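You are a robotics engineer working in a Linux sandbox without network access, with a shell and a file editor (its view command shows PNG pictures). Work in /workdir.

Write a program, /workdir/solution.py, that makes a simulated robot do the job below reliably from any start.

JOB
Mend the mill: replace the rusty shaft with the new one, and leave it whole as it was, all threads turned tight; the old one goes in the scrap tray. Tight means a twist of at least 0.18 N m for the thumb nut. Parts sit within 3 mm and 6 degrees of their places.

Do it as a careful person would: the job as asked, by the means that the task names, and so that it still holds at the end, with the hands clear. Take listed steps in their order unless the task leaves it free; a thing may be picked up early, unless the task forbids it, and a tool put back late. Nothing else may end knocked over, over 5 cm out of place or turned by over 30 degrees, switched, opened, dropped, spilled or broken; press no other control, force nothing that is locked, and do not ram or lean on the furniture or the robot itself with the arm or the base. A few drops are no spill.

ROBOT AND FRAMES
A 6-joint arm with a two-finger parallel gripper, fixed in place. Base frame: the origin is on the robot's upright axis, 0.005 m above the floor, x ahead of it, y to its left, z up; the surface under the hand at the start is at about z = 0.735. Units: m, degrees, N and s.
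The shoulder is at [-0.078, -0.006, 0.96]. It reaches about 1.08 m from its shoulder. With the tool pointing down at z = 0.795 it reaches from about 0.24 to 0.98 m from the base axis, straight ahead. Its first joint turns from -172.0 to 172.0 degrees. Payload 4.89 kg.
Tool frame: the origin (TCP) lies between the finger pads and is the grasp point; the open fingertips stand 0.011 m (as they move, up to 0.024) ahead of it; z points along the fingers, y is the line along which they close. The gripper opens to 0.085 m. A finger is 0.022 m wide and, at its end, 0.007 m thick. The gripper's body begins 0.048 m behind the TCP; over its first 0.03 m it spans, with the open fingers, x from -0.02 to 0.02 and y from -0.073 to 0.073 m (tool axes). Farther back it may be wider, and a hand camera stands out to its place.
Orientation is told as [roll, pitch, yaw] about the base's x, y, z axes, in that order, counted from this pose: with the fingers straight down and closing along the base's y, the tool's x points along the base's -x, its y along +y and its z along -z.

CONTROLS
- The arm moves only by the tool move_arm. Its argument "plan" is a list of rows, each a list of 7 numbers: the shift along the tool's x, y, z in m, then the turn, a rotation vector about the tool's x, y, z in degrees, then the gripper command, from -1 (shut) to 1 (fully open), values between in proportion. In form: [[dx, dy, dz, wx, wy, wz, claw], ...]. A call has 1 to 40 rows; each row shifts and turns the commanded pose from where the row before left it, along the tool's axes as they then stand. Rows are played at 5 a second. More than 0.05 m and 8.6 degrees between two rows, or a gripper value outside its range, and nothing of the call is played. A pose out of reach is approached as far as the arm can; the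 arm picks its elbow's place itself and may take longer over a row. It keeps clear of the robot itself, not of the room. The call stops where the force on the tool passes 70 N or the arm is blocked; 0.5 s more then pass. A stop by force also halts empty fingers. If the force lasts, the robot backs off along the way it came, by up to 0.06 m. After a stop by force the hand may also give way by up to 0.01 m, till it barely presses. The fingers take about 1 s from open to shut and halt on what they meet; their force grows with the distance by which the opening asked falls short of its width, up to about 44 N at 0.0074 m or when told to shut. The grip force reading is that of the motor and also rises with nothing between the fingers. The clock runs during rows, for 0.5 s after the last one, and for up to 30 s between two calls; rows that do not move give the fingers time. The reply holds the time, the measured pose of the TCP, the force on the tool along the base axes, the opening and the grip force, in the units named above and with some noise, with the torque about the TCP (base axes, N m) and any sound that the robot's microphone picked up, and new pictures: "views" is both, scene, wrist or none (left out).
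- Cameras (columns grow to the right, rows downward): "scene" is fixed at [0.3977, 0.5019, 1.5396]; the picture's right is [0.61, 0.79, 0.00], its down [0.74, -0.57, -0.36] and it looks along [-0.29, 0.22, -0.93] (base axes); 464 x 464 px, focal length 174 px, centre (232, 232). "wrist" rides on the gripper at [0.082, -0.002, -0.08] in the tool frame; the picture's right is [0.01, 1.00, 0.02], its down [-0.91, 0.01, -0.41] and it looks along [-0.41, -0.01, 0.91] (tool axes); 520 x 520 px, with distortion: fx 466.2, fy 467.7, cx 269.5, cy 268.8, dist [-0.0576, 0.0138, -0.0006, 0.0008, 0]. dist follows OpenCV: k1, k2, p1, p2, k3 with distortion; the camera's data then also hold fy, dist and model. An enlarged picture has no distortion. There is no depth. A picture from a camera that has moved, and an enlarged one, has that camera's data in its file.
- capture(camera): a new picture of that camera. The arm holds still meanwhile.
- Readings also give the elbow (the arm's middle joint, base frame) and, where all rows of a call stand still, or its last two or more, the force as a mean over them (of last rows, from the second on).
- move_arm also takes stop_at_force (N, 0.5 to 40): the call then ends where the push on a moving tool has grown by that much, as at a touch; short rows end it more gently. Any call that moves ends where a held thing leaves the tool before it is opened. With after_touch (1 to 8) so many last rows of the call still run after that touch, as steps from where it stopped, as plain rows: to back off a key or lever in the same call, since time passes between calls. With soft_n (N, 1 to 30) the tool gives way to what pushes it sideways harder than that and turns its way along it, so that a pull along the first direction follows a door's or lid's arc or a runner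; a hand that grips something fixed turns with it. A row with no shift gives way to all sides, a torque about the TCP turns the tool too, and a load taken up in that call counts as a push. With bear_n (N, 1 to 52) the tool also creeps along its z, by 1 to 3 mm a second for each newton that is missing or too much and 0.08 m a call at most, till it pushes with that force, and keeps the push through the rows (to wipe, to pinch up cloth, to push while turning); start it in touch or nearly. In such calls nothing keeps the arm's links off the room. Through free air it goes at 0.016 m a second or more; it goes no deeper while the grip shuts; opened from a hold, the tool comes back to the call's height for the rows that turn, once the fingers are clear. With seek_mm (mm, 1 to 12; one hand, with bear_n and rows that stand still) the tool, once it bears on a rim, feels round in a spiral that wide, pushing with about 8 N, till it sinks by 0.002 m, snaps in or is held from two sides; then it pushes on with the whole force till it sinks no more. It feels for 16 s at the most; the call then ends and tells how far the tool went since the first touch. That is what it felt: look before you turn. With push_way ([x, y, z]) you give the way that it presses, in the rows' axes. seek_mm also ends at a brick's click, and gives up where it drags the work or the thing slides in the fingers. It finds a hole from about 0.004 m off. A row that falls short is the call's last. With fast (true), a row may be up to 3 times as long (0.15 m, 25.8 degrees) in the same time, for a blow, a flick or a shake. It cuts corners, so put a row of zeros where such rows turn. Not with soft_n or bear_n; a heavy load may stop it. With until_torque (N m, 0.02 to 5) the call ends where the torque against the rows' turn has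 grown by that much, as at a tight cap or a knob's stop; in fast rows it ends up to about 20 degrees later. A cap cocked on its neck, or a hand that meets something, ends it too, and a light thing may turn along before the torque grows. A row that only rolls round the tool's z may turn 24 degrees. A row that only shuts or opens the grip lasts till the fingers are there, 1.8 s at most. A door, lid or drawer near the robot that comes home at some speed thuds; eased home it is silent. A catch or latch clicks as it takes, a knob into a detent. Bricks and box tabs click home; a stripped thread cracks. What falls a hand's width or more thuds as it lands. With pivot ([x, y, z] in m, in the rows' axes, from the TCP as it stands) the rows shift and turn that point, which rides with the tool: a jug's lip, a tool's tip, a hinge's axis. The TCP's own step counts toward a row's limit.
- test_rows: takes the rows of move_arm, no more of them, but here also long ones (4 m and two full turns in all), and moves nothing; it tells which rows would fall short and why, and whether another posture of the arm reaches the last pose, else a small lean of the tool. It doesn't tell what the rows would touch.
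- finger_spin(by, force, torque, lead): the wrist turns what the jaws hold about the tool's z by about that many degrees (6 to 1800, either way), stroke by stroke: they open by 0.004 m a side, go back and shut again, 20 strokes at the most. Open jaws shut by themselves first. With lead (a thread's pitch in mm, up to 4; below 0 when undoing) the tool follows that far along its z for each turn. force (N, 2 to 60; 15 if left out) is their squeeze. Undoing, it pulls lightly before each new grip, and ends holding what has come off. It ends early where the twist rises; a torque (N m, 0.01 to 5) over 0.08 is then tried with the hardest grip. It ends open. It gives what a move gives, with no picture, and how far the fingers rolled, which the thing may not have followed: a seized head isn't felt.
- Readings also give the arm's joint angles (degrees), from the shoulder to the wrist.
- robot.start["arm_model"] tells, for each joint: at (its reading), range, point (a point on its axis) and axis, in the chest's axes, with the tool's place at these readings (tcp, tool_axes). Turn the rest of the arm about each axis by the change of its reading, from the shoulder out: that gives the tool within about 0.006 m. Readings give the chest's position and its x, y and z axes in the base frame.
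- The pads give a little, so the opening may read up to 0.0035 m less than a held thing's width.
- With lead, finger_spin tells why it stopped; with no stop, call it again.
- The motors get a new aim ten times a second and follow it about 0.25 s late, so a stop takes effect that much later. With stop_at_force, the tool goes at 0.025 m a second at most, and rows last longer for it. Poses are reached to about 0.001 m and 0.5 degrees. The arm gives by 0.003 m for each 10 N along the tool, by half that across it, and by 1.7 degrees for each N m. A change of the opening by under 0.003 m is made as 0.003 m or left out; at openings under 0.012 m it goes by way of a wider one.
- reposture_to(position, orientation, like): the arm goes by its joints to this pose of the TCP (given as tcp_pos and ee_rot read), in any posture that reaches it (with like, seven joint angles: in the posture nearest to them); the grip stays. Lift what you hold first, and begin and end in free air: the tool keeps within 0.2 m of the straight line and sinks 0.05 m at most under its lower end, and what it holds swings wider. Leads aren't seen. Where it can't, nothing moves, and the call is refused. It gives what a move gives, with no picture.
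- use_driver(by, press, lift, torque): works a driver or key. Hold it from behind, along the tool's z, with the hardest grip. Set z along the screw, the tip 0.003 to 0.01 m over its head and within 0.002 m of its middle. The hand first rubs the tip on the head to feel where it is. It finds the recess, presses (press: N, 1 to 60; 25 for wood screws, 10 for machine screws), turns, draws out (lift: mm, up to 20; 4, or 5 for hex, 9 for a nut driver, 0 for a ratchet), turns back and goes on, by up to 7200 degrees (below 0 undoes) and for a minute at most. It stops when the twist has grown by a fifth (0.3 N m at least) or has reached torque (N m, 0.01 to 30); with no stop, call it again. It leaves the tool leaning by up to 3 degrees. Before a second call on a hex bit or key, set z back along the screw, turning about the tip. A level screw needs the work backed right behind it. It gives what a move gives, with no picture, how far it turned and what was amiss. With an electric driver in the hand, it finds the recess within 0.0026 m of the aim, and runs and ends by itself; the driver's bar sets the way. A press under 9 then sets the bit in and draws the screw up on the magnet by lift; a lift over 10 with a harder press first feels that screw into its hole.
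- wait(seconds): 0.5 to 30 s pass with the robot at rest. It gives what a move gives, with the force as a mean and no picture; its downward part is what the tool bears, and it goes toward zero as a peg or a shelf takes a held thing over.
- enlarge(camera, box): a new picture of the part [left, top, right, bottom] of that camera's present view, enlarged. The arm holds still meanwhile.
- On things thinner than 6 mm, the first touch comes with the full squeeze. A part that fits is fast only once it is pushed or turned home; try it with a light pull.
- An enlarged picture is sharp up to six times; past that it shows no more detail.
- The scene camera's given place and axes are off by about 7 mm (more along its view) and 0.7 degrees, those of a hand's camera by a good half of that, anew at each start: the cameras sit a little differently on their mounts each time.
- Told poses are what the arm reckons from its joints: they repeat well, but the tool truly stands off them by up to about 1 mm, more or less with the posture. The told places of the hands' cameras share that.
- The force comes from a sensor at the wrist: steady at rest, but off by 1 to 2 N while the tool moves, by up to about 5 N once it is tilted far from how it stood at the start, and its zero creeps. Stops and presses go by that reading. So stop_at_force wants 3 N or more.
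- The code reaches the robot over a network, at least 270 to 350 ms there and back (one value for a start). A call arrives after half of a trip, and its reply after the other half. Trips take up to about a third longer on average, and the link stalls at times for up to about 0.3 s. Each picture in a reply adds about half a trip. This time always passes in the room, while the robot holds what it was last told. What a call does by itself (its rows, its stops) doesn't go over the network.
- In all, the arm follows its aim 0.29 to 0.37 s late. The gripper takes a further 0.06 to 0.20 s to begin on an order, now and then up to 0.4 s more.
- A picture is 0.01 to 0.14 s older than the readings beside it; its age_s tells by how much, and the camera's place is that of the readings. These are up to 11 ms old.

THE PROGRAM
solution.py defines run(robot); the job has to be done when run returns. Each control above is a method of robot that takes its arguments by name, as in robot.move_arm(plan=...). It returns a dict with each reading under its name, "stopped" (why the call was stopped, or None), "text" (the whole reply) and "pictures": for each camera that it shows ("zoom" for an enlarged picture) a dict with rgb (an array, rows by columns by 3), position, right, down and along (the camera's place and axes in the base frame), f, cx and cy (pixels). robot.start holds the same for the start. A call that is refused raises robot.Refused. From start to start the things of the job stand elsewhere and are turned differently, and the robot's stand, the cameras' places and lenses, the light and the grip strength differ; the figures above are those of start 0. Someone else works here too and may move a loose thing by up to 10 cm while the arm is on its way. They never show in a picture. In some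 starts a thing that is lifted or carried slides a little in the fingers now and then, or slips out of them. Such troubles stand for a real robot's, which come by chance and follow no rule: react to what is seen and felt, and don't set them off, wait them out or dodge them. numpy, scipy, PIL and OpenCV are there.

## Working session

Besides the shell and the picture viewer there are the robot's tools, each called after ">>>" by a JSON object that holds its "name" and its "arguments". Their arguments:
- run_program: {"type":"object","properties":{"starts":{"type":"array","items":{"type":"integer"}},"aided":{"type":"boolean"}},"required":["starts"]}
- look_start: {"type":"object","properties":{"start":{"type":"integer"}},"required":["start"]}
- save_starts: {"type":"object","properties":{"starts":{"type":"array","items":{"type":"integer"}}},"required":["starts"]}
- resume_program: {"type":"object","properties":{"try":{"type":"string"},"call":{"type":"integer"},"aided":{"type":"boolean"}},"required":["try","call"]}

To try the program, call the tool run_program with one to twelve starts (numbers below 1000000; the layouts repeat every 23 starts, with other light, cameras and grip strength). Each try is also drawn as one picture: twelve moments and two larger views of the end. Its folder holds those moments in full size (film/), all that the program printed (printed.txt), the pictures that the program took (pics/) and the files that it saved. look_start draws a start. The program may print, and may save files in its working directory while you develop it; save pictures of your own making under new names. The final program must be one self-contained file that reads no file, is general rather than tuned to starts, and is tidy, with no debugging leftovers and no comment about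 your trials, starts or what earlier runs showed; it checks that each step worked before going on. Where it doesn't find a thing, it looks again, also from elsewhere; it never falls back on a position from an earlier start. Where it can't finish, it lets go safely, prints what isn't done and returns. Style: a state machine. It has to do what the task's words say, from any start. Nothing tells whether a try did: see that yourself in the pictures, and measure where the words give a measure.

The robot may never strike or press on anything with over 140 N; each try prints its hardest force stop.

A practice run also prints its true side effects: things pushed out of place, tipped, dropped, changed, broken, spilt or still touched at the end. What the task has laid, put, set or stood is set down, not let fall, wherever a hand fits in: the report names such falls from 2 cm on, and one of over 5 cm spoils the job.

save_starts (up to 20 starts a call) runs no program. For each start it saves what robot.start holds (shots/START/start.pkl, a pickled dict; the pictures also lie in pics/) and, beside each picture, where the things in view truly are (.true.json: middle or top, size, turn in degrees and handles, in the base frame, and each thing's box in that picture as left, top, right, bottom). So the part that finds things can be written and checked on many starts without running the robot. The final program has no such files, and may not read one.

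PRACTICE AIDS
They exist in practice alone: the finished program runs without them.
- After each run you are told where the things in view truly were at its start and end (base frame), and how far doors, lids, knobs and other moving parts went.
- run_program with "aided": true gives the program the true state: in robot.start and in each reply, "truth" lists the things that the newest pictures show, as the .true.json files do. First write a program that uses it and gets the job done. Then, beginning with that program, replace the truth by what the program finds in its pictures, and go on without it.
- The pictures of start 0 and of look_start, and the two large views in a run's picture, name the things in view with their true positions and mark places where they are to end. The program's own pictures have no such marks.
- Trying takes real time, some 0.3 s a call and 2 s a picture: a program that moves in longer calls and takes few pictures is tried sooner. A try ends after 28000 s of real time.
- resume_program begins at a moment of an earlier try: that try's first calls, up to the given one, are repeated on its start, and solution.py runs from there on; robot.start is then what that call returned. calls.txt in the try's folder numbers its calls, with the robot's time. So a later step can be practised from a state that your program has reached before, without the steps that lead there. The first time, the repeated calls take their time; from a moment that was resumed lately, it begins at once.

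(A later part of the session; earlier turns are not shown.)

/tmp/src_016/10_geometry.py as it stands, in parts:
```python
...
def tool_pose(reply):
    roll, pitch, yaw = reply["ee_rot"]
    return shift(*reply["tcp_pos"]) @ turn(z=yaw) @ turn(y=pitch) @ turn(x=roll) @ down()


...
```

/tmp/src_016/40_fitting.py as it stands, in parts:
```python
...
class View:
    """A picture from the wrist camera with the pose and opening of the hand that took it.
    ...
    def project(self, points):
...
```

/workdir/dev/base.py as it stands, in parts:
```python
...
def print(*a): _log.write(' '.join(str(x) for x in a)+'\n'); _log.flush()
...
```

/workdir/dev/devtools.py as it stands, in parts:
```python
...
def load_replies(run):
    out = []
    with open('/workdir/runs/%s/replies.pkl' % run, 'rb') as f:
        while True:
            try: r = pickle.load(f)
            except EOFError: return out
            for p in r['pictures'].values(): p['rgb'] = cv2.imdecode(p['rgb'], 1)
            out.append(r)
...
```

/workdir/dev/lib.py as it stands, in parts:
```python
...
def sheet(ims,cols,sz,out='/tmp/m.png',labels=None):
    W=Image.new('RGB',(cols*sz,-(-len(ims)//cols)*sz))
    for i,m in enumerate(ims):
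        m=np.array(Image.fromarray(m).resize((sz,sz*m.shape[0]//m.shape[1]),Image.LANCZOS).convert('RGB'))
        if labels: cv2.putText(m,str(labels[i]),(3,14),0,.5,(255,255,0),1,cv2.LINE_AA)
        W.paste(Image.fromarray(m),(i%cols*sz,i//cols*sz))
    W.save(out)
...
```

```bash
cd /workdir && grep -n -A30 'LOCATE ring' runs/017_start17/log.txt | tail -32 | cut -c1-200; grep -B6 -A25 TROUBLE runs/017_start17/log.txt | head -50 | cut -c1-200; tail -32 runs/017_start4/log.txt | cut -c1-200; ls runs/017_start2/ov | tail -60 | tr '\n' ' '; cat dev/m.py; cat dev/lib.py
```

```text
158-LOCATE rusty shaft t 497.4 call 143
159-   tray 119 (array([0.6292, 0.4252, 0.7483]), 147.7449886093615, array([0.9960, 0.9478, 1.0856]))
160-GRASP rusty shaft t 507.1 call 145
161-   plan 0.24 ((0, 0, 60), 11.5, 28, 90, 60, 5) rel yaw -21
162-   seen 55 40 [-1.5 -1.7 -0.2] [0.0 0.0 0.0]
163-      T rusty shaft true-est(mill axes) [-0.5, 1.4, -0.5] yaw -48 -48.1 tilt 0 0 [0.808, 0.921]
164-LIFT rusty shaft t 520.3 call 148
165-   gripped 0.0111 [0.0 -0.2 -0.2]
166-      T rusty shaft true-est(mill axes) [-0.4, -0.9, -0.5] yaw -48 -48.3 tilt 0 0 [0.808, 0.921]
167-   grip 50 gain -3 px 1.7 [-0.3 0.0 0.8] [-0.1 -2.2 0.2] w 0.0111 
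168-      T rusty shaft true-est(mill axes) [-0.3, -1.1, -0.3] yaw -48 -48.3 tilt 0 0.1 [0.825, 0.939]
169-SCRAP rusty shaft t 525.7 call 151
--
231:LOCATE ring burr t 658.4 call 188
232-   confirm ring burr 231 [0.4095 0.4273 0.7486] 0
233-      T ring burr true-est(mill axes) [-0.1, -0.5, -0.7] yaw -48 -48.2 tilt 0 0 [0.748, 0.77]
234-GRASP ring burr t 667.7 call 190
235-   plan 0.34 ((0, 0, 21), 51.8, 66, 90, 35, 8) rel yaw -9
236-   seen -119 -131 [-5.1 6.3 -0.0] [0.0 -0.0 0.0]
237-      T ring burr true-est(mill axes) [-80.3, -5.0, -0.7] yaw -49 -48.2 tilt 0 0 [0.748, 0.77]
238:LOCATE ring burr t 673.1 call 191
239-   confirm ring burr -285 [0.4160 0.4313 0.7486] 0
240-      T ring burr true-est(mill axes) [-89.8, -12.2, -0.7] yaw -49 -48.2 tilt 0 0 [0.748, 0.77]
241-   search ring burr (0, 0, 0) 277 [0.3480 0.4910 0.7484]
242-   on mill ring burr [(39, [0.424, 0.708, 0.814], 7), (9, [0.422, 0.705, 0.821], 3), (-22, [0.424, 0.707, 0.841], 91), (-6, [0.423, 0.704, 0.843], 171)]
243-   confirm ring burr 234 [0.3476 0.4902 0.7706] 180
244-      T ring burr true-est(mill axes) [-0.2, -0.6, -0.5] yaw -49 -180 tilt 0 180 [0.748, 0.77]
245-GRASP ring burr t 719.6 call 200
246-   plan inf ((0, 0, 21), 51.8, 66, 90, 35, 8) rel yaw -149
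247-!! TROUBLE Hopeless("the hand can't get at the ring burr")
248-GIVE_UP ring burr t 719.6 call 200
249-WITHDRAW ring burr t 719.6 call 200
   grip 72 gain 0 px 1.9 [0.5 0.0 0.5] [0.7 1.0 -0.4] w 0.0204 
      T mill crank true-est(mill axes) [0.4, -0.9, 1.1] yaw -48 -48.3 tilt 2 2.9 [0.925, 0.969]
PARK crank t 78.8 call 18
   spot [0.3252 0.6030 0.7481]
   SOUND heard thud t 81.8
   stop: stopped in row 8: the held thing left the tool; the commanded pose is now the measured one [0.3252, 0.6022, 0.9665] [0.2, -0.3, -0.1]
!! TROUBLE Trouble('the part left the fingers')
RECOVER crank t 81.8 call 19
   FALLEN mill crank mill frame [8.0, -133.0, 21.0] tilt 0 tool [16.0, -146.0, 218.0]
CHOOSE crank t 84.3 call 21
LOCATE crank t 84.3 call 21
   search crank (0, 0, 0) 220 [0.3133 0.6488 0.7481]
   on mill crank [(-133, [0.422, 0.71, 0.908], 0), (-13, [0.43, 0.692, 0.818], 7), (-5, [0.454, 0.674, 0.834], 85), (-37, [0.492, 0.736, 0.833], 94)]
   confirm crank 222 [0.3134 0.6486 0.7481] 0
      T mill crank true-est(mill axes) [-0.0, -0.5, 0.5] yaw -61 -61.5 tilt 0 0 [0.748, 0.79]
CHOOSE crank t 147.1 call 28
LOCATE collar t 147.1 call 28
GRASP collar t 147.1 call 28
   plan 0.23 ((0, 0, 5), 20.9, 34, 90, 0, 0.0) rel yaw -21
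   seen 56 56 [-0.3 -0.4 0.0] [0.0 0.0 -0.0]
      T spacer collar true-est(mill axes) [-0.3, -0.4, -0.2] yaw -48 -48.1 tilt 1 0 [0.887, 0.906]
LIFT collar t 159.6 call 31
   gripped 0.0204 [-0.2 -0.0 -0.1]
      T spacer collar true-est(mill axes) [-0.3, -0.7, -0.1] yaw -48 -48.1 tilt 1 0 [0.887, 0.906]
   grip 61 gain -2 px 0.9 [-0.4327 -0.1037 0.7136] [0.6 2.2 -0.0] w 0.0204 
      T spacer collar true-est(mill axes) [-0.4, -0.4, -1.0] yaw -48 -48.1 tilt 1 0 [0.927, 0.946]
PARK collar t 165.9 call 34
   spot [0.3188 0.5314 0.7480]
   grip 58 gain -2 px 1.5 [-0.4805 -0.3358 0.7008] [0.4 2.2 -0.0] w 0.0204 
      T spacer collar true-est(mill axes) [-0.0, -0.6, -0.3] yaw -48 -48.1 tilt 1 0 [0.938, 0.957]
   spot [0.3188 0.5314 0.7480]
   grip 60 gain -1 px 1.1 [-0.5101 -0.2177 0.7368] [0.4 2.3 -0.0] w 0.0204 
--
   search ring burr (0, 0, 0) 277 [0.3480 0.4910 0.7484]
   on mill ring burr [(39, [0.424, 0.708, 0.814], 7), (9, [0.422, 0.705, 0.821], 3), (-22, [0.424, 0.707, 0.841], 91), (-6, [0.423, 0.704, 0.843], 171)]
   confirm ring burr 234 [0.3476 0.4902 0.7706] 180
      T ring burr true-est(mill axes) [-0.2, -0.6, -0.5] yaw -49 -180 tilt 0 180 [0.748, 0.77]
GRASP ring burr t 719.6 call 200
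   plan inf ((0, 0, 21), 51.8, 66, 90, 35, 8) rel yaw -149
!! TROUBLE Hopeless("the hand can't get at the ring burr")
GIVE_UP ring burr t 719.6 call 200
WITHDRAW ring burr t 719.6 call 200
      T rusty shaft true-est(mill axes) [1.3, 0.3, 1.3] yaw -125 -120.8 tilt 2 0.3 [0.925, 1.043]
   spot [0.1954 0.4519 0.7464]
   grip 66 gain 1 px 0.7 [0.2 0.1 -0.2] [-0.1 0.0 0.1] w 0.0115 
      T rusty shaft true-est(mill axes) [0.9, 0.9, 1.4] yaw -125 -120.8 tilt 2 0.3 [0.763, 0.881]
   set down at -1 True
CHOOSE rusty shaft t 756.8 call 220
LOCATE rusty shaft t 756.8 call 220
   tray 136 (array([0.6106, 0.3484, 0.7464]), 149.3290235728201, array([0.9587, 0.9265, 0.9457]))
   stop: OUT OF REACH [0.1513, 0.394, 0.9819] [-0.9, 0.5, -0.8]
   confirm rusty shaft -182 [0.1948 0.4459 0.7454] 0
      T rusty shaft true-est(mill axes) [69.3, 1.1, -45.1] yaw -146 -120.8 tilt 98 0.3 [0.732, 0.785]
   stop: OUT OF REACH [0.1744, 0.3764, 1.065] [-1.0, 0.7, -0.8]
   search rusty shaft (0, 0, 0) -7 [0.4155 0.5952 0.7464]
   search rusty shaft (0, 97.5, 0) -30 [0.1718 0.5679 0.7665]
   search rusty shaft (0, 0, 0) 12 [0.3827 0.6422 0.7464]
   search rusty shaft (0, 97.5, 0) -21 [0.3113 0.6397 0.7665]
   search rusty shaft (0, 0, 0) -2 [0.5431 0.7446 0.7464]
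   search rusty shaft (0, 97.5, 0) 8 [0.4191 0.8862 0.7665]
   stop: OUT OF REACH [0.0102, 0.409, 1.0646] [-0.5, 0.4, -0.9]
   search rusty shaft (0, 0, 0) 14 [0.4699 0.8130 0.7464]
   search rusty shaft (0, 97.5, 0) 17 [0.4796 0.7709 0.7664]
   confirm rusty shaft -108 [0.4713 0.7785 0.7665] 98
      T none
   search rusty shaft (0, 0, 0) -11 [0.2 0.1 0.7]
   search rusty shaft (0, 97.5, 0) -10 [0.5292 0.8236 0.7665]
   search rusty shaft (0, 0, 0) -11 [0.2 0.1 0.7]
   search rusty shaft (0, 97.5, 0) -10 [0.5292 0.8236 0.7665]
   search rusty shaft (0, 0, 0) -11 [0.2 0.1 0.7]
   search rusty shaft (0, 97.5, 0) -10 [0.5292 0.8236 0.7665]
!! TROUBLE Hopeless('the rusty shaft is nowhere to be seen')
GIVE_UP rusty shaft t 859.4 call 237
WITHDRAW rusty shaft t 859.4 call 237
094_grip0.jpg 095_grip0.jpg 099_seen0.jpg 104_grip0.jpg 105_grip0.jpg 106_grip0.jpg 110_seen0.jpg 115_grip0.jpg 116_grip0.jpg 117_grip0.jpg 121_seen0.jpg 126_grip0.jpg 127_grip0.jpg 128_grip0.jpg 134_seen0.jpg 141_grip0.jpg 142_grip0.jpg 143_grip0.jpg 144_grip0.jpg 151_confirm0.jpg 151_confirm1.jpg 152_seen0.jpg 157_grip0.jpg 158_grip0.jpg 159_grip0.jpg 160_grip0.jpg 167_confirm0.jpg 167_confirm1.jpg 168_seen0.jpg 173_grip0.jpg 174_grip0.jpg 175_grip0.jpg 176_grip0.jpg 183_confirm0.jpg 183_confirm1.jpg 184_seen0.jpg 189_grip0.jpg 190_grip0.jpg 191_grip0.jpg 192_grip0.jpg 199_confirm0.jpg 199_confirm1.jpg 200_seen0.jpg 205_grip0.jpg 206_grip0.jpg 207_grip0.jpg 208_grip0.jpg 215_confirm0.jpg 215_confirm1.jpg 216_seen0.jpg 221_grip0.jpg 222_grip0.jpg 223_grip0.jpg 224_grip0.jpg 231_confirm0.jpg 231_confirm1.jpg 232_seen0.jpg 237_grip0.jpg 238_grip0.jpg 239_grip0.jpg import sys
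from PIL import Image, ImageDraw
# usage: m.py out cols size [r] files...
out=sys.argv[1]; cols=int(sys.argv[2]); sz=int(sys.argv[3]); fs=sys.argv[4:]
rot=False
if fs[0]=='r': rot=True; fs=fs[1:]
W=Image.new('RGB',(cols*sz,((len(fs)+cols-1)//cols)*sz))
for i,f in enumerate(fs):
    im=Image.open(f).convert('RGB')
    if rot: im=im.rotate(180)
    k=sz/max(im.size); im=im.resize((int(im.size[0]*k),int(im.size[1]*k)),Image.LANCZOS)
    ImageDraw.Draw(im).text((3,3),f.replace('runs/','').replace('/pics','')[-32:],fill=(255,255,0))
    W.paste(im,((i%cols)*sz,(i//cols)*sz))
W.save(out)
import json,pickle,glob,sys
from PIL import Image
for f in sorted(glob.glob('/workdir/src/*.py')): exec(compile(open(f).read(),f,'exec'))
np.set_printoptions(precision=3,suppress=True,linewidth=200)
def overlay(view,bodies,others=(),k=2,crop=None):
    im=cv2.resize(view.rgb,None,fx=k,fy=k,interpolation=cv2.INTER_CUBIC)
    im=(255*(im/255.)**.75).astype(np.uint8); allp=[]
    for sh,po in bodies:
        _,px,n=view.outline(sh,po,list(bodies)+list(others)); allp.append(px)
        for p in px: cv2.circle(im,tuple(int(round(v)) for v in ((p+.5)*k-.5)*8),9,(0,255,255),-1,cv2.LINE_AA,3)
    if crop and sum(map(len,allp)):
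        p=np.vstack(allp)*k; c=(p.min(0)+p.max(0))/2; h=min(im.shape[0]/2,(p.max(0)-p.min(0)).max()/2+crop); c=c.clip(h,im.shape[0]-h)
        im=im[int(c[1]-h):int(c[1]+h),int(c[0]-h):int(c[0]+h)]
    return np.ascontiguousarray(im[::-1,::-1])
def sheet(ims,cols,sz,out='/tmp/m.png',labels=None):
    W=Image.new('RGB',(cols*sz,-(-len(ims)//cols)*sz))
    for i,m in enumerate(ims):
        m=np.array(Image.fromarray(m).resize((sz,sz*m.shape[0]//m.shape[1]),Image.LANCZOS).convert('RGB'))
        if labels: cv2.putText(m,str(labels[i]),(3,14),0,.5,(255,255,0),1,cv2.LINE_AA)
        W.paste(Image.fromarray(m),(i%cols*sz,i//cols*sz))
    W.save(out)
exec(open('/workdir/dev/devtools.py').read())
np.set_printoptions(precision=3,suppress=True,linewidth=200,formatter=None)
def log(*a): print(*a)
def picviews(run,first,last):
    """wrist views from a run's pics folder (tool pose from the told mount)"""
    out=[]
    def pic(f):
        p=json.load(open(f[:-3]+'json')); p['rgb']=np.array(Image.open(f).convert('RGB')); return p
    fs=sorted(glob.glob(f'/workdir/runs/{run}/pics/*_wrist.png'))
    st=pickle.load(open('/workdir/shots/%s/start.pkl'%run.split('start')[1],'rb'))
    told=inv(tool_pose(st))@camera_pose(st['pictures']['wrist'])
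    for f in fs[first:last]:
        p=pic(f); out.append(View(p,camera_pose(p)@inv(told),0.085,np.eye(4)))
    return out
```

```bash
cd /workdir && cat src/40_fitting.py src/50_search.py
```

```text
# ----------------------------------------------------------------------------------- fitting

def camera_pose(picture):
    pose = np.eye(4)
    pose[:3] = np.array([picture[key] for key in ("right", "down", "along", "position")]).T
    return pose


class View:
    """A picture from the wrist camera with the pose and opening of the hand that took it.

    mount is the small correction, in the tool frame, of the camera's told place.
    """

    def __init__(self, picture, tool, width, mount):
        self.rgb, self.tool, self.width = picture["rgb"], tool, width
        self.told = inv(tool) @ camera_pose(picture)
        self.focal = np.array([picture["f"], picture.get("fy", picture["f"])])
        self.centre = np.array([picture["cx"], picture["cy"]]) - 0.5
        self.lens = picture.get("dist", np.zeros(5))
        self.size = np.array(self.rgb.shape[1::-1])
        self.tone = np.log(cv2.GaussianBlur(self.rgb.astype(np.float32), (0, 0), 0.7) + 20)
        self.remount(mount)

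    def remount(self, mount):
        self.camera = self.tool @ mount @ self.told
        self.inward = inv(self.camera)
        self.eye = self.camera[:3, 3]

    def project(self, points):
        local = apply(self.inward, points)
        x, y = np.moveaxis((local[..., :2] / local[..., 2:].clip(1e-3)).clip(-1.5, 1.5), -1, 0)
        k1, k2, p1, p2, k3 = self.lens
        r2 = x * x + y * y
        swell = 1 + r2 * (k1 + r2 * (k2 + r2 * k3))
        bent = np.stack([x * swell + 2 * p1 * x * y + p2 * (r2 + 2 * x * x),
                         y * swell + 2 * p2 * x * y + p1 * (r2 + 2 * y * y)], axis=-1)
        return bent * self.focal + self.centre

    def hand(self):
        """The two fingers as (shape, pose) bodies."""
        finger = shift(0, min(self.width, 0.085) / 2, finger_reach(self.width))
        return [(FINGER, scaled(self.tool @ turn(z=side) @ finger, MM)) for side in (0, 180)]

    def sees(self, points, bodies):
        """Which points lie in the picture, hidden by neither the bodies nor the hand."""
        pixels = self.project(points)
        seen = np.all((pixels > 3) & (pixels < self.size - 4), axis=1)
        for shape, pose in self.hand() + list(bodies):
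            inward = inv(pose)
            seen[seen] = ~shape.hides(apply(inward, points[seen]), apply(inward, self.eye))
        return seen

    def outline(self, shape, pose, bodies):
        """A body's visible edge samples: model points, pixels and the pixels' normals."""
        samples = shape.edges(apply(inv(pose), self.eye))
        samples = samples[self.sees(apply(pose, samples[:, :3]), bodies)]
        pixels = self.project(apply(pose, samples[:, :3]))
        along = self.project(apply(pose, samples[:, :3] + 0.1 * samples[:, 3:])) - pixels
        along /= np.linalg.norm(along, axis=1, keepdims=True) + 1e-12
        return samples[:, :3], pixels, along[:, ::-1] * [1, -1]

    def steps(self, pixels, normals, reach):
        """The colour steps across each edge sample: their offsets (px) and strengths (0 to 1)."""
        offsets = np.arange(-reach - 1.5, reach + 1.6, 0.5)
        across = pixels[:, None] + offsets[:, None] * normals[:, None]
        along = normals[:, None, ::-1] * [1, -1]
        profile = np.mean([sample(self.tone, across + k * along) for k in (-1.5, 0, 1.5)], axis=0)
        level = np.exp(profile)
        slope = np.linalg.norm(level[:, 4:] - level[:, :-4], axis=2)
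        before, middle, after = slope[:, :-2], slope[:, 1:-1], slope[:, 2:]
        peak = (middle > before) & (middle >= after)
        fine = 0.25 * (before - after) / np.minimum(before - 2 * middle + after, -1e-9)
        energy = ((profile[:, 5:-1] - profile[:, 1:-5]) ** 2).sum(axis=2)
        return offsets[3:-3] + fine * peak, peak * energy / (energy + 0.06 ** 2)

    @cached_property
    def evidence(self):
        """For eight directions, how much each pixel speaks for an edge there (log odds)."""
        dx, dy = (cv2.Sobel(self.tone, cv2.CV_32F, *order, scale=1 / 8) for order in ((1, 0), (0, 1)))
        xx, xy, yy = (cv2.GaussianBlur((a * b).sum(axis=2), (0, 0), 1.0)
                      for a, b in ((dx, dx), (dx, dy), (dy, dy)))
        floor = 0.02 ** 2 + 2 * np.median(xx + yy)
        odds = []
        for angle in np.arange(8) * np.pi / 8:
            c, s = float(np.cos(angle)), float(np.sin(angle))
            energy = (4 * (c * c * xx + 2 * c * s * xy + s * s * yy) - 3 * (xx + yy)).clip(0)
            edge = cv2.dilate(energy / (energy + floor), np.ones((3, 3), np.uint8))
            usual = cv2.blur(edge, (61, 61)).clip(0.1, 0.65)
            odds.append(edge * np.log(0.7 / usual) + (1 - edge) * np.log(0.3 / (1 - usual)))
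        return np.array(odds, np.float16)

    @cached_property
    def contrast(self):
        """The picture's tones less that of the table, the prevailing warm colour."""
        tones = self.tone[::8, ::8].reshape(-1, 3)
        warmth = tones[:, 0] - tones[:, 2]
        return self.tone - np.median(tones[warmth >= min(0.25, np.median(warmth))], axis=0)


def sample(image, pixels):
    pixels = pixels.astype(np.float32)
    return cv2.remap(image, pixels[..., 0], pixels[..., 1], cv2.INTER_LINEAR,
                     borderMode=cv2.BORDER_REPLICATE)


def fit(views, model, spread, others=(), blur=(4.0, 2.5, 1.5, 1.0, 1.0), start=0.0):
    """Fits a model's edges to the views, from coarse to fine.

    model(x, view) gives the (shape, pose) bodies for the parameters x, which are expected within
    spread of zero. Returns x and the share of the visible edges that the pictures bear out.
    """
    spread = np.asarray(spread, float)
    free = np.flatnonzero(spread)
    x, support = start + np.zeros(len(spread)), 0.0
    for width in blur:
        slopes, offsets, strengths = [], [], []
        for view in views:
            bodies = model(x, view)
            outlines = [view.outline(shape, pose, bodies + list(others)) for shape, pose in bodies]
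            pixels, normals = (np.vstack([outline[k] for outline in outlines]) for k in (1, 2))
            if not len(pixels):
                continue
            slope = []
            for i in free:
                moved = model(x + 0.01 * spread[i] * np.eye(len(x))[i], view)
                points = np.vstack([apply(body[1], line[0]) for body, line in zip(moved, outlines)])
                slope.append(((view.project(points) - pixels) * normals).sum(axis=1) / 0.01)
            offset, strength = view.steps(pixels, normals, np.ceil(2.5 * width))
            slopes.append(np.array(slope).T)
            offsets.append(offset)
            strengths.append(strength)
        if sum(map(len, slopes)) < 12:
            return x, 0.0
        step, support = settle(np.vstack(slopes), np.vstack(offsets), np.vstack(strengths),
                               x[free] / spread[free], width)
        x[free] += step * spread[free]
    return x, support


def settle(slope, offset, strength, strain, width):
    """The parameter step that best lays edge samples on nearby colour steps, and its support."""
    step = np.zeros(len(strain))
    for _ in range(8):
        near = strength * np.exp(-0.5 * ((offset - (slope @ step)[:, None]) / width) ** 2)
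        total = near.sum(axis=1) + 1e-9
        target = (near * offset).sum(axis=1) / total
        weighted = slope.T * (total / (total + 0.3) / width ** 2)
        step = np.linalg.solve(weighted @ slope + np.eye(len(step)), weighted @ target - strain)
    return step, float(near.max(axis=1).mean())


# ------------------------------------------------------------------------------------ search

def green(view):
    red, green_, blue = np.moveaxis(view.tone, -1, 0)
    return ((green_ - red) / 0.2).clip(0, 1) * ((green_ - blue + 0.05) / 0.15).clip(0, 1)


def dark(view):
    red, _, blue = np.moveaxis(view.contrast, -1, 0)
    return (-red / 0.4).clip(0, 1) * ((blue - red) / 0.3).clip(0, 1)


def unlike_table(view):
    light = view.contrast.mean(axis=2)
    odd = (view.contrast.var(axis=2) / 0.07 ** 2 + (light / 0.45) ** 2) ** 2
    return odd / (odd + 1)


def level_grid(centre, radius, cell):
    side = np.arange(-round(radius / cell), round(radius / cell) + 1) * cell
    return np.stack(np.meshgrid(side, side, [0.0], indexing="ij"), axis=-1)[:, :, 0] + centre


def tint_map(views, tint, grid, bodies):
    """A tint's mean over the views at the grid's points, and how many views show each."""
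    total, count = np.zeros((2, *grid.shape[:2]))
    for view in views:
        seen = view.sees(grid.reshape(-1, 3), bodies).reshape(count.shape)
        total += seen * sample(tint(view), view.project(grid))
        count += seen
    return total / (count + 0.2), count


def blobs(views, tint, size, centre, radius, bodies, surround=1.0):
    """Yields the middles of tinted patches of about that size, the clearest first.

    surround weighs how much the same tint nearby counts against a patch.
    """
    cell = max(0.004, size / 8)
    grid = level_grid(centre, radius, cell)
    level, _ = tint_map(views, tint, grid, bodies)
    level = (ndimage.gaussian_filter(level, 0.3 * size / cell)
             - surround * ndimage.gaussian_filter(level, 0.9 * size / cell))
    while level.max() > 0.01:
        spot = grid[np.unravel_index(level.argmax(), level.shape)]
        level[np.linalg.norm(grid - spot, axis=2) < max(0.02, size / 2)] = 0
        yield spot


def odds(views, shape, pose, bodies, offsets=np.zeros((1, 3))):
    """How much the views speak for the shape at the pose, shifted by each of the offsets."""
    total = np.zeros(len(offsets))
    for view in views:
        points, _, normals = view.outline(shape, pose, [(shape, pose), *bodies])
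        way = np.round(np.arctan2(normals[:, 1], normals[:, 0]) * 8 / np.pi).astype(int) % 8
        pixels = view.project(apply(pose, points) + offsets[:, None])
        pixels = np.round(pixels).astype(int).clip(0, view.size - 1)
        total += view.evidence[way, pixels[..., 1], pixels[..., 0]].sum(axis=1, dtype=float)
    return total


def best_shifts(views, shape, poses, bodies, radius, count, plane=np.eye(4)):
    """The poses, each shifted in a plane to where it matches best; the best count of them."""
    offsets = level_grid(np.zeros(3), radius, min(radius / 9, 0.003)).reshape(-1, 3) @ plane[:3, :3].T
    found = []
    for pose in poses:
        score = odds(views, shape, pose, bodies, offsets)
        found.append((score.max(), shift(*offsets[score.argmax()]) @ pose))
    return [pose for _, pose in sorted(found, key=lambda item: -item[0])[:count]]
```

```bash
cd /workdir && cat > /tmp/v1.py <<'E'
import sys; sys.dont_write_bytecode=True
exec(open('/workdir/dev/lib.py').read())
R=load_replies('017_start4')
idx=[i for i,r in enumerate(R) if 'wrist' in r['pictures']]
print(idx[-25:])
sel=[150]+[i for i in idx if i>=223][:5]
sheet([R[i]['pictures']['wrist']['rgb'][::-1,::-1] for i in sel],3,500,labels=sel)
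E
python3 /tmp/v1.py
```

```text
[207, 208, 212, 214, 215, 216, 217, 220, 221, 222, 223, 224, 225, 226, 227, 228, 229, 230, 231, 232, 233, 234, 235, 236, 237]
```

View /tmp/m.png

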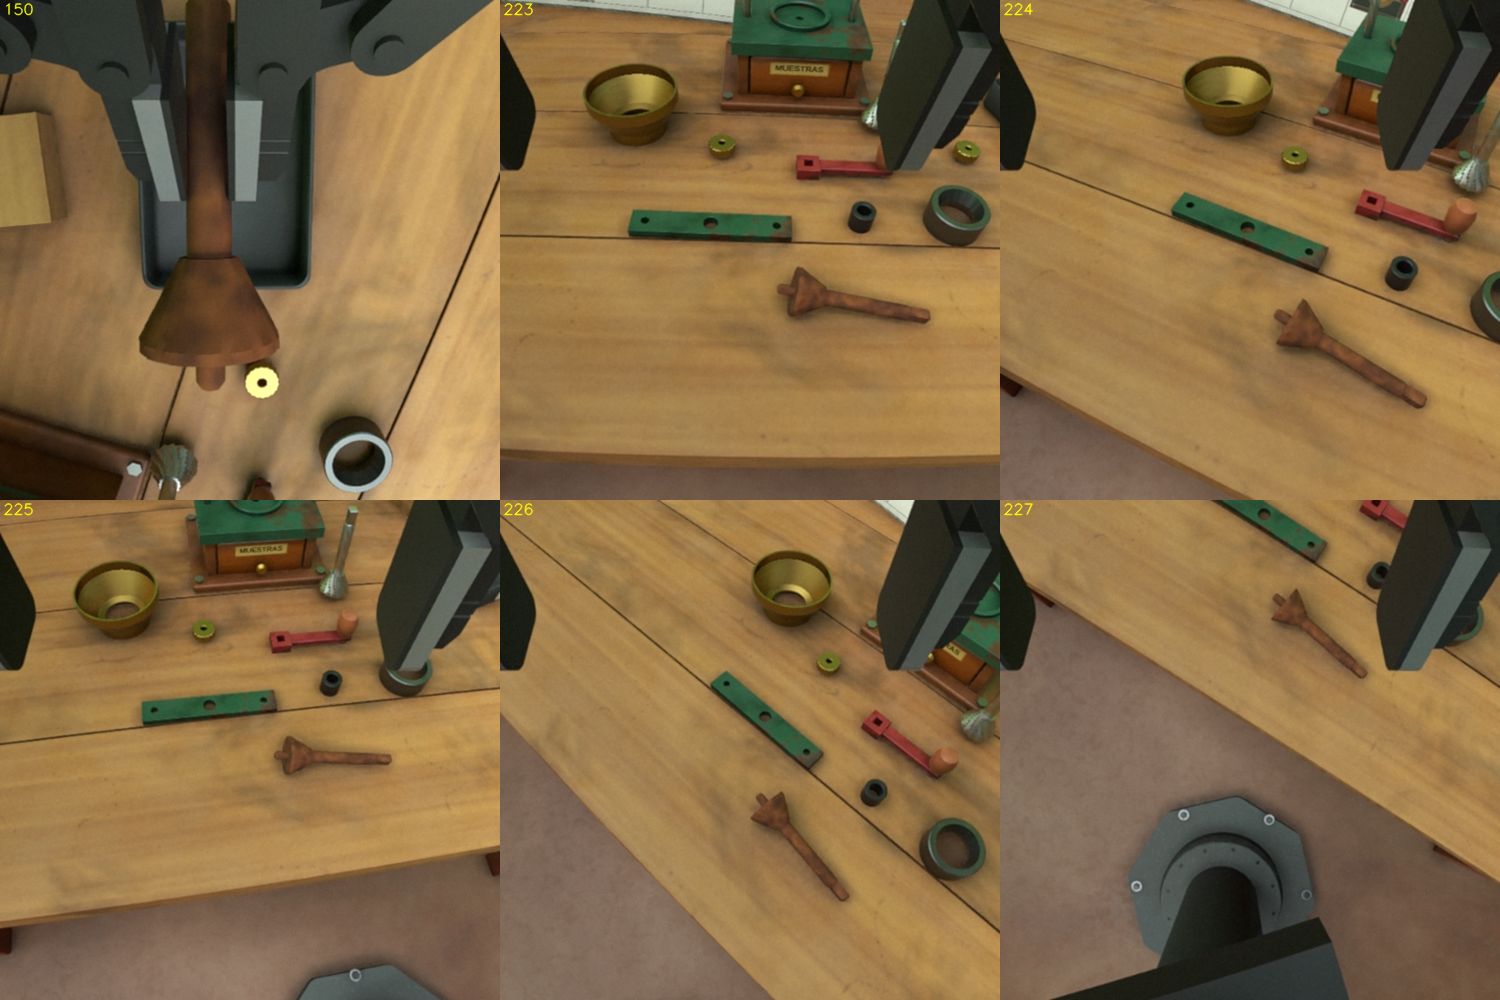

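```bash
cd /workdir && cat > /tmp/v1.py <<'E'
import sys; sys.dont_write_bytecode=True
exec(open('/workdir/dev/lib.py').read())
R=load_replies('017_start4')
n=0
for i,r in enumerate(R):
    if 'out of reach' in r.get('text',''):
        n+=1
        if n<3 or i>222: print(i,[l for l in r['text'].split('\n') if 'reach' in l], r['joint angles'], r['tcp_pos'], r['ee_rot'], len(r['_call'][1]['plan']))
print(R[0]['arm_model'])
ims=[];lab=[]
for run,calls in (('017_start1',(159,160)),('017_start17',(199,200))):
    for c in calls:
        for f in sorted(glob.glob(f'/workdir/runs/{run}/ov/{calls[1]}_confirm*.jpg')):
            if f not in lab: ims.append(np.array(Image.open(f))); lab.append(f)
for f in sorted(glob.glob('/workdir/runs/017_start1/ov/150_confirm*.jpg')): ims.append(np.array(Image.open(f))); lab.append(f)
sheet(ims,3,450,labels=[l[-30:] for l in lab])
E
python3 /tmp/v1.py
```

```text
159 ["out of reach, approached as far as the arm can: row 6 (row 6: the arm would meet the robot's body; short by 0.008 m and 6.0 degrees)"] [56.3, -15.9, 0.0, 130.7, 124.4, 88.1, -11.0] [0.1513, 0.3935, 0.9823] [0.0, -9.8, 67.5] 14
160 ["out of reach, approached as far as the arm can: row 3 (row 3: the arm would meet the robot's body; short by 0.007 m and 7.0 degrees)"] [56.4, -16.1, 0.0, 131.1, 125.1, 88.1, -10.9] [0.1513, 0.3936, 0.9824] [-0.1, -10.3, 67.4] 22
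224 ["out of reach, approached as far as the arm can: row 6 (row 6: the arm would meet the robot's body; short by 0.009 m and 6.0 degrees)"] [56.2, -16.1, 0.0, 131.0, 124.9, 87.9, -10.6] [0.1513, 0.394, 0.9819] [0.3, -10.2, 67.0] 14
226 ["out of reach, approached as far as the arm can: row 10 (row 10: the arm would meet the robot's body; short by 0.011 m and 6.0 degrees)"] [53.3, -16.0, 0.0, 115.0, 99.1, 90.2, -31.9] [0.1744, 0.3764, 1.065] [-0.2, 0.0, 85.1] 17
230 ["out of reach, approached as far as the arm can: row 16 (row 16: the arm would meet the robot's body; short by 0.023 m and 1.0 degrees)"] [78.0, -13.1, 0.0, 113.0, 99.8, 90.1, -19.0] [0.0102, 0.409, 1.0646] [0.0, 0.0, 97.0] 20
{'at': [20.57, 8.96, 0.0, 90.94, 99.86, 89.85, 20.52], 'range': [[-170.0, 170.0], [-95.0, 112.0], [0.0, 0.0], [2.0, 164.0], [-66.0, 273.0], [-170.0, 170.0], [-175.0, 175.0]], 'point': [[0.06, 0.0, 0.0], [0.0115, 0.1292, 0.0], [0.0115, 0.1292, 0.0], [0.1195, 0.0298, 0.4198], [0.4811, 0.1655, 0.3524], [0.4365, 0.2844, 0.3524], [0.5299, 0.3197, 0.2523]], 'axis': [[0.0, 0.0, 1.0], [-0.3513, 0.9362, 0.0], [0.0, 0.0, 0.0], [-0.3513, 0.9362, 0.0], [0.3513, -0.9362, 0.0], [-0.9362, -0.3513, 0.0007], [-0.0016, 0.0021, -1.0]], 'slides': [False, False, False, False, False, False, False], 'tcp': [0.5297, 0.32, 0.1103], 'tool_axes': [[-1.0, -0.0009, 0.0016], [-0.0009, 1.0, 0.0021], [-0.0016, 0.0021, -1.0]]}
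```

View /tmp/m.png

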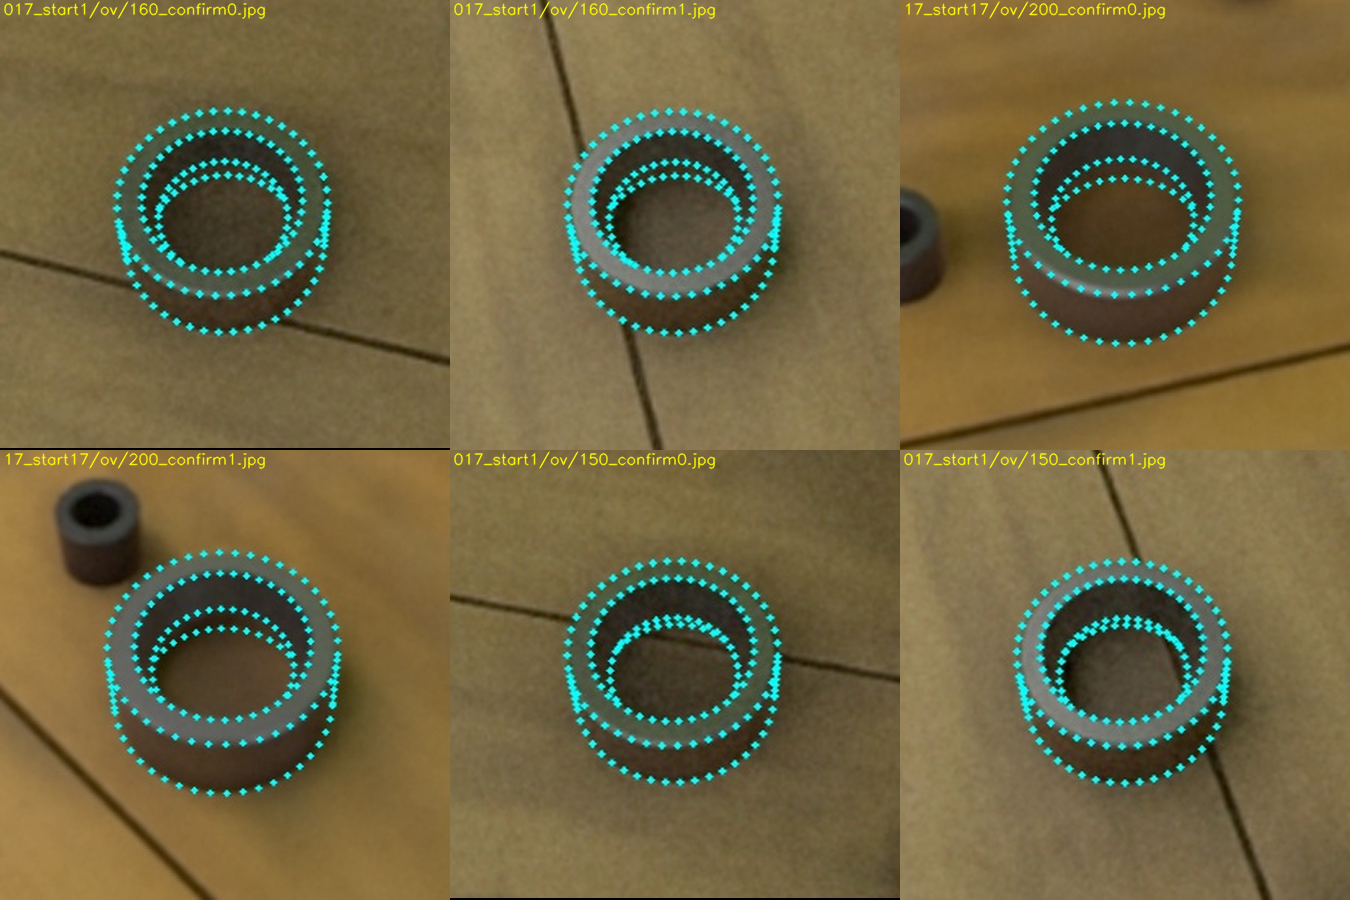

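```bash
cd /workdir && cat > /tmp/v1.py <<'E'
import sys; sys.dont_write_bytecode=True
exec(open('/workdir/dev/lib.py').read())
ims=[];lab=[]
for run in ('017_start17','017_start2','017_start4'):
    R=load_replies(run); c=[]
    for i,r in enumerate(R):
        if 'wrist' not in r['pictures']: continue
        for t in r.get('truth') or []:
            if t['name']=='ring burr' and t['centre'][2]<0.78:
                v=View(r['pictures']['wrist'],tool_pose(r),r['gripper_width'],np.eye(4))
                d=np.linalg.norm(v.eye-t['centre']); p=v.project(np.array(t['centre'])); h=int(466*0.036/d)
                if p.min()>h and p.max()<520-h: c.append((d,i,v.rgb[int(p[1])-h:int(p[1])+h,int(p[0])-h:int(p[0])+h][::-1,::-1],np.degrees(np.arccos((v.eye[2]-t['centre'][2])/d))))
    c.sort(key=lambda x:x[0])
    c=c[:2]+sorted(c[2:],key=lambda x:x[3])[:1]+sorted(c[2:],key=lambda x:x[3])[-1:]
    for d,i,im,a in c: ims.append((255*(im/255.)**.6).astype(np.uint8)); lab.append(f'{run} {i} d={d:.2f} a={a:.0f}')
sheet(ims,4,370,labels=lab)
E
python3 /tmp/v1.py
```

```text
(no output)
```

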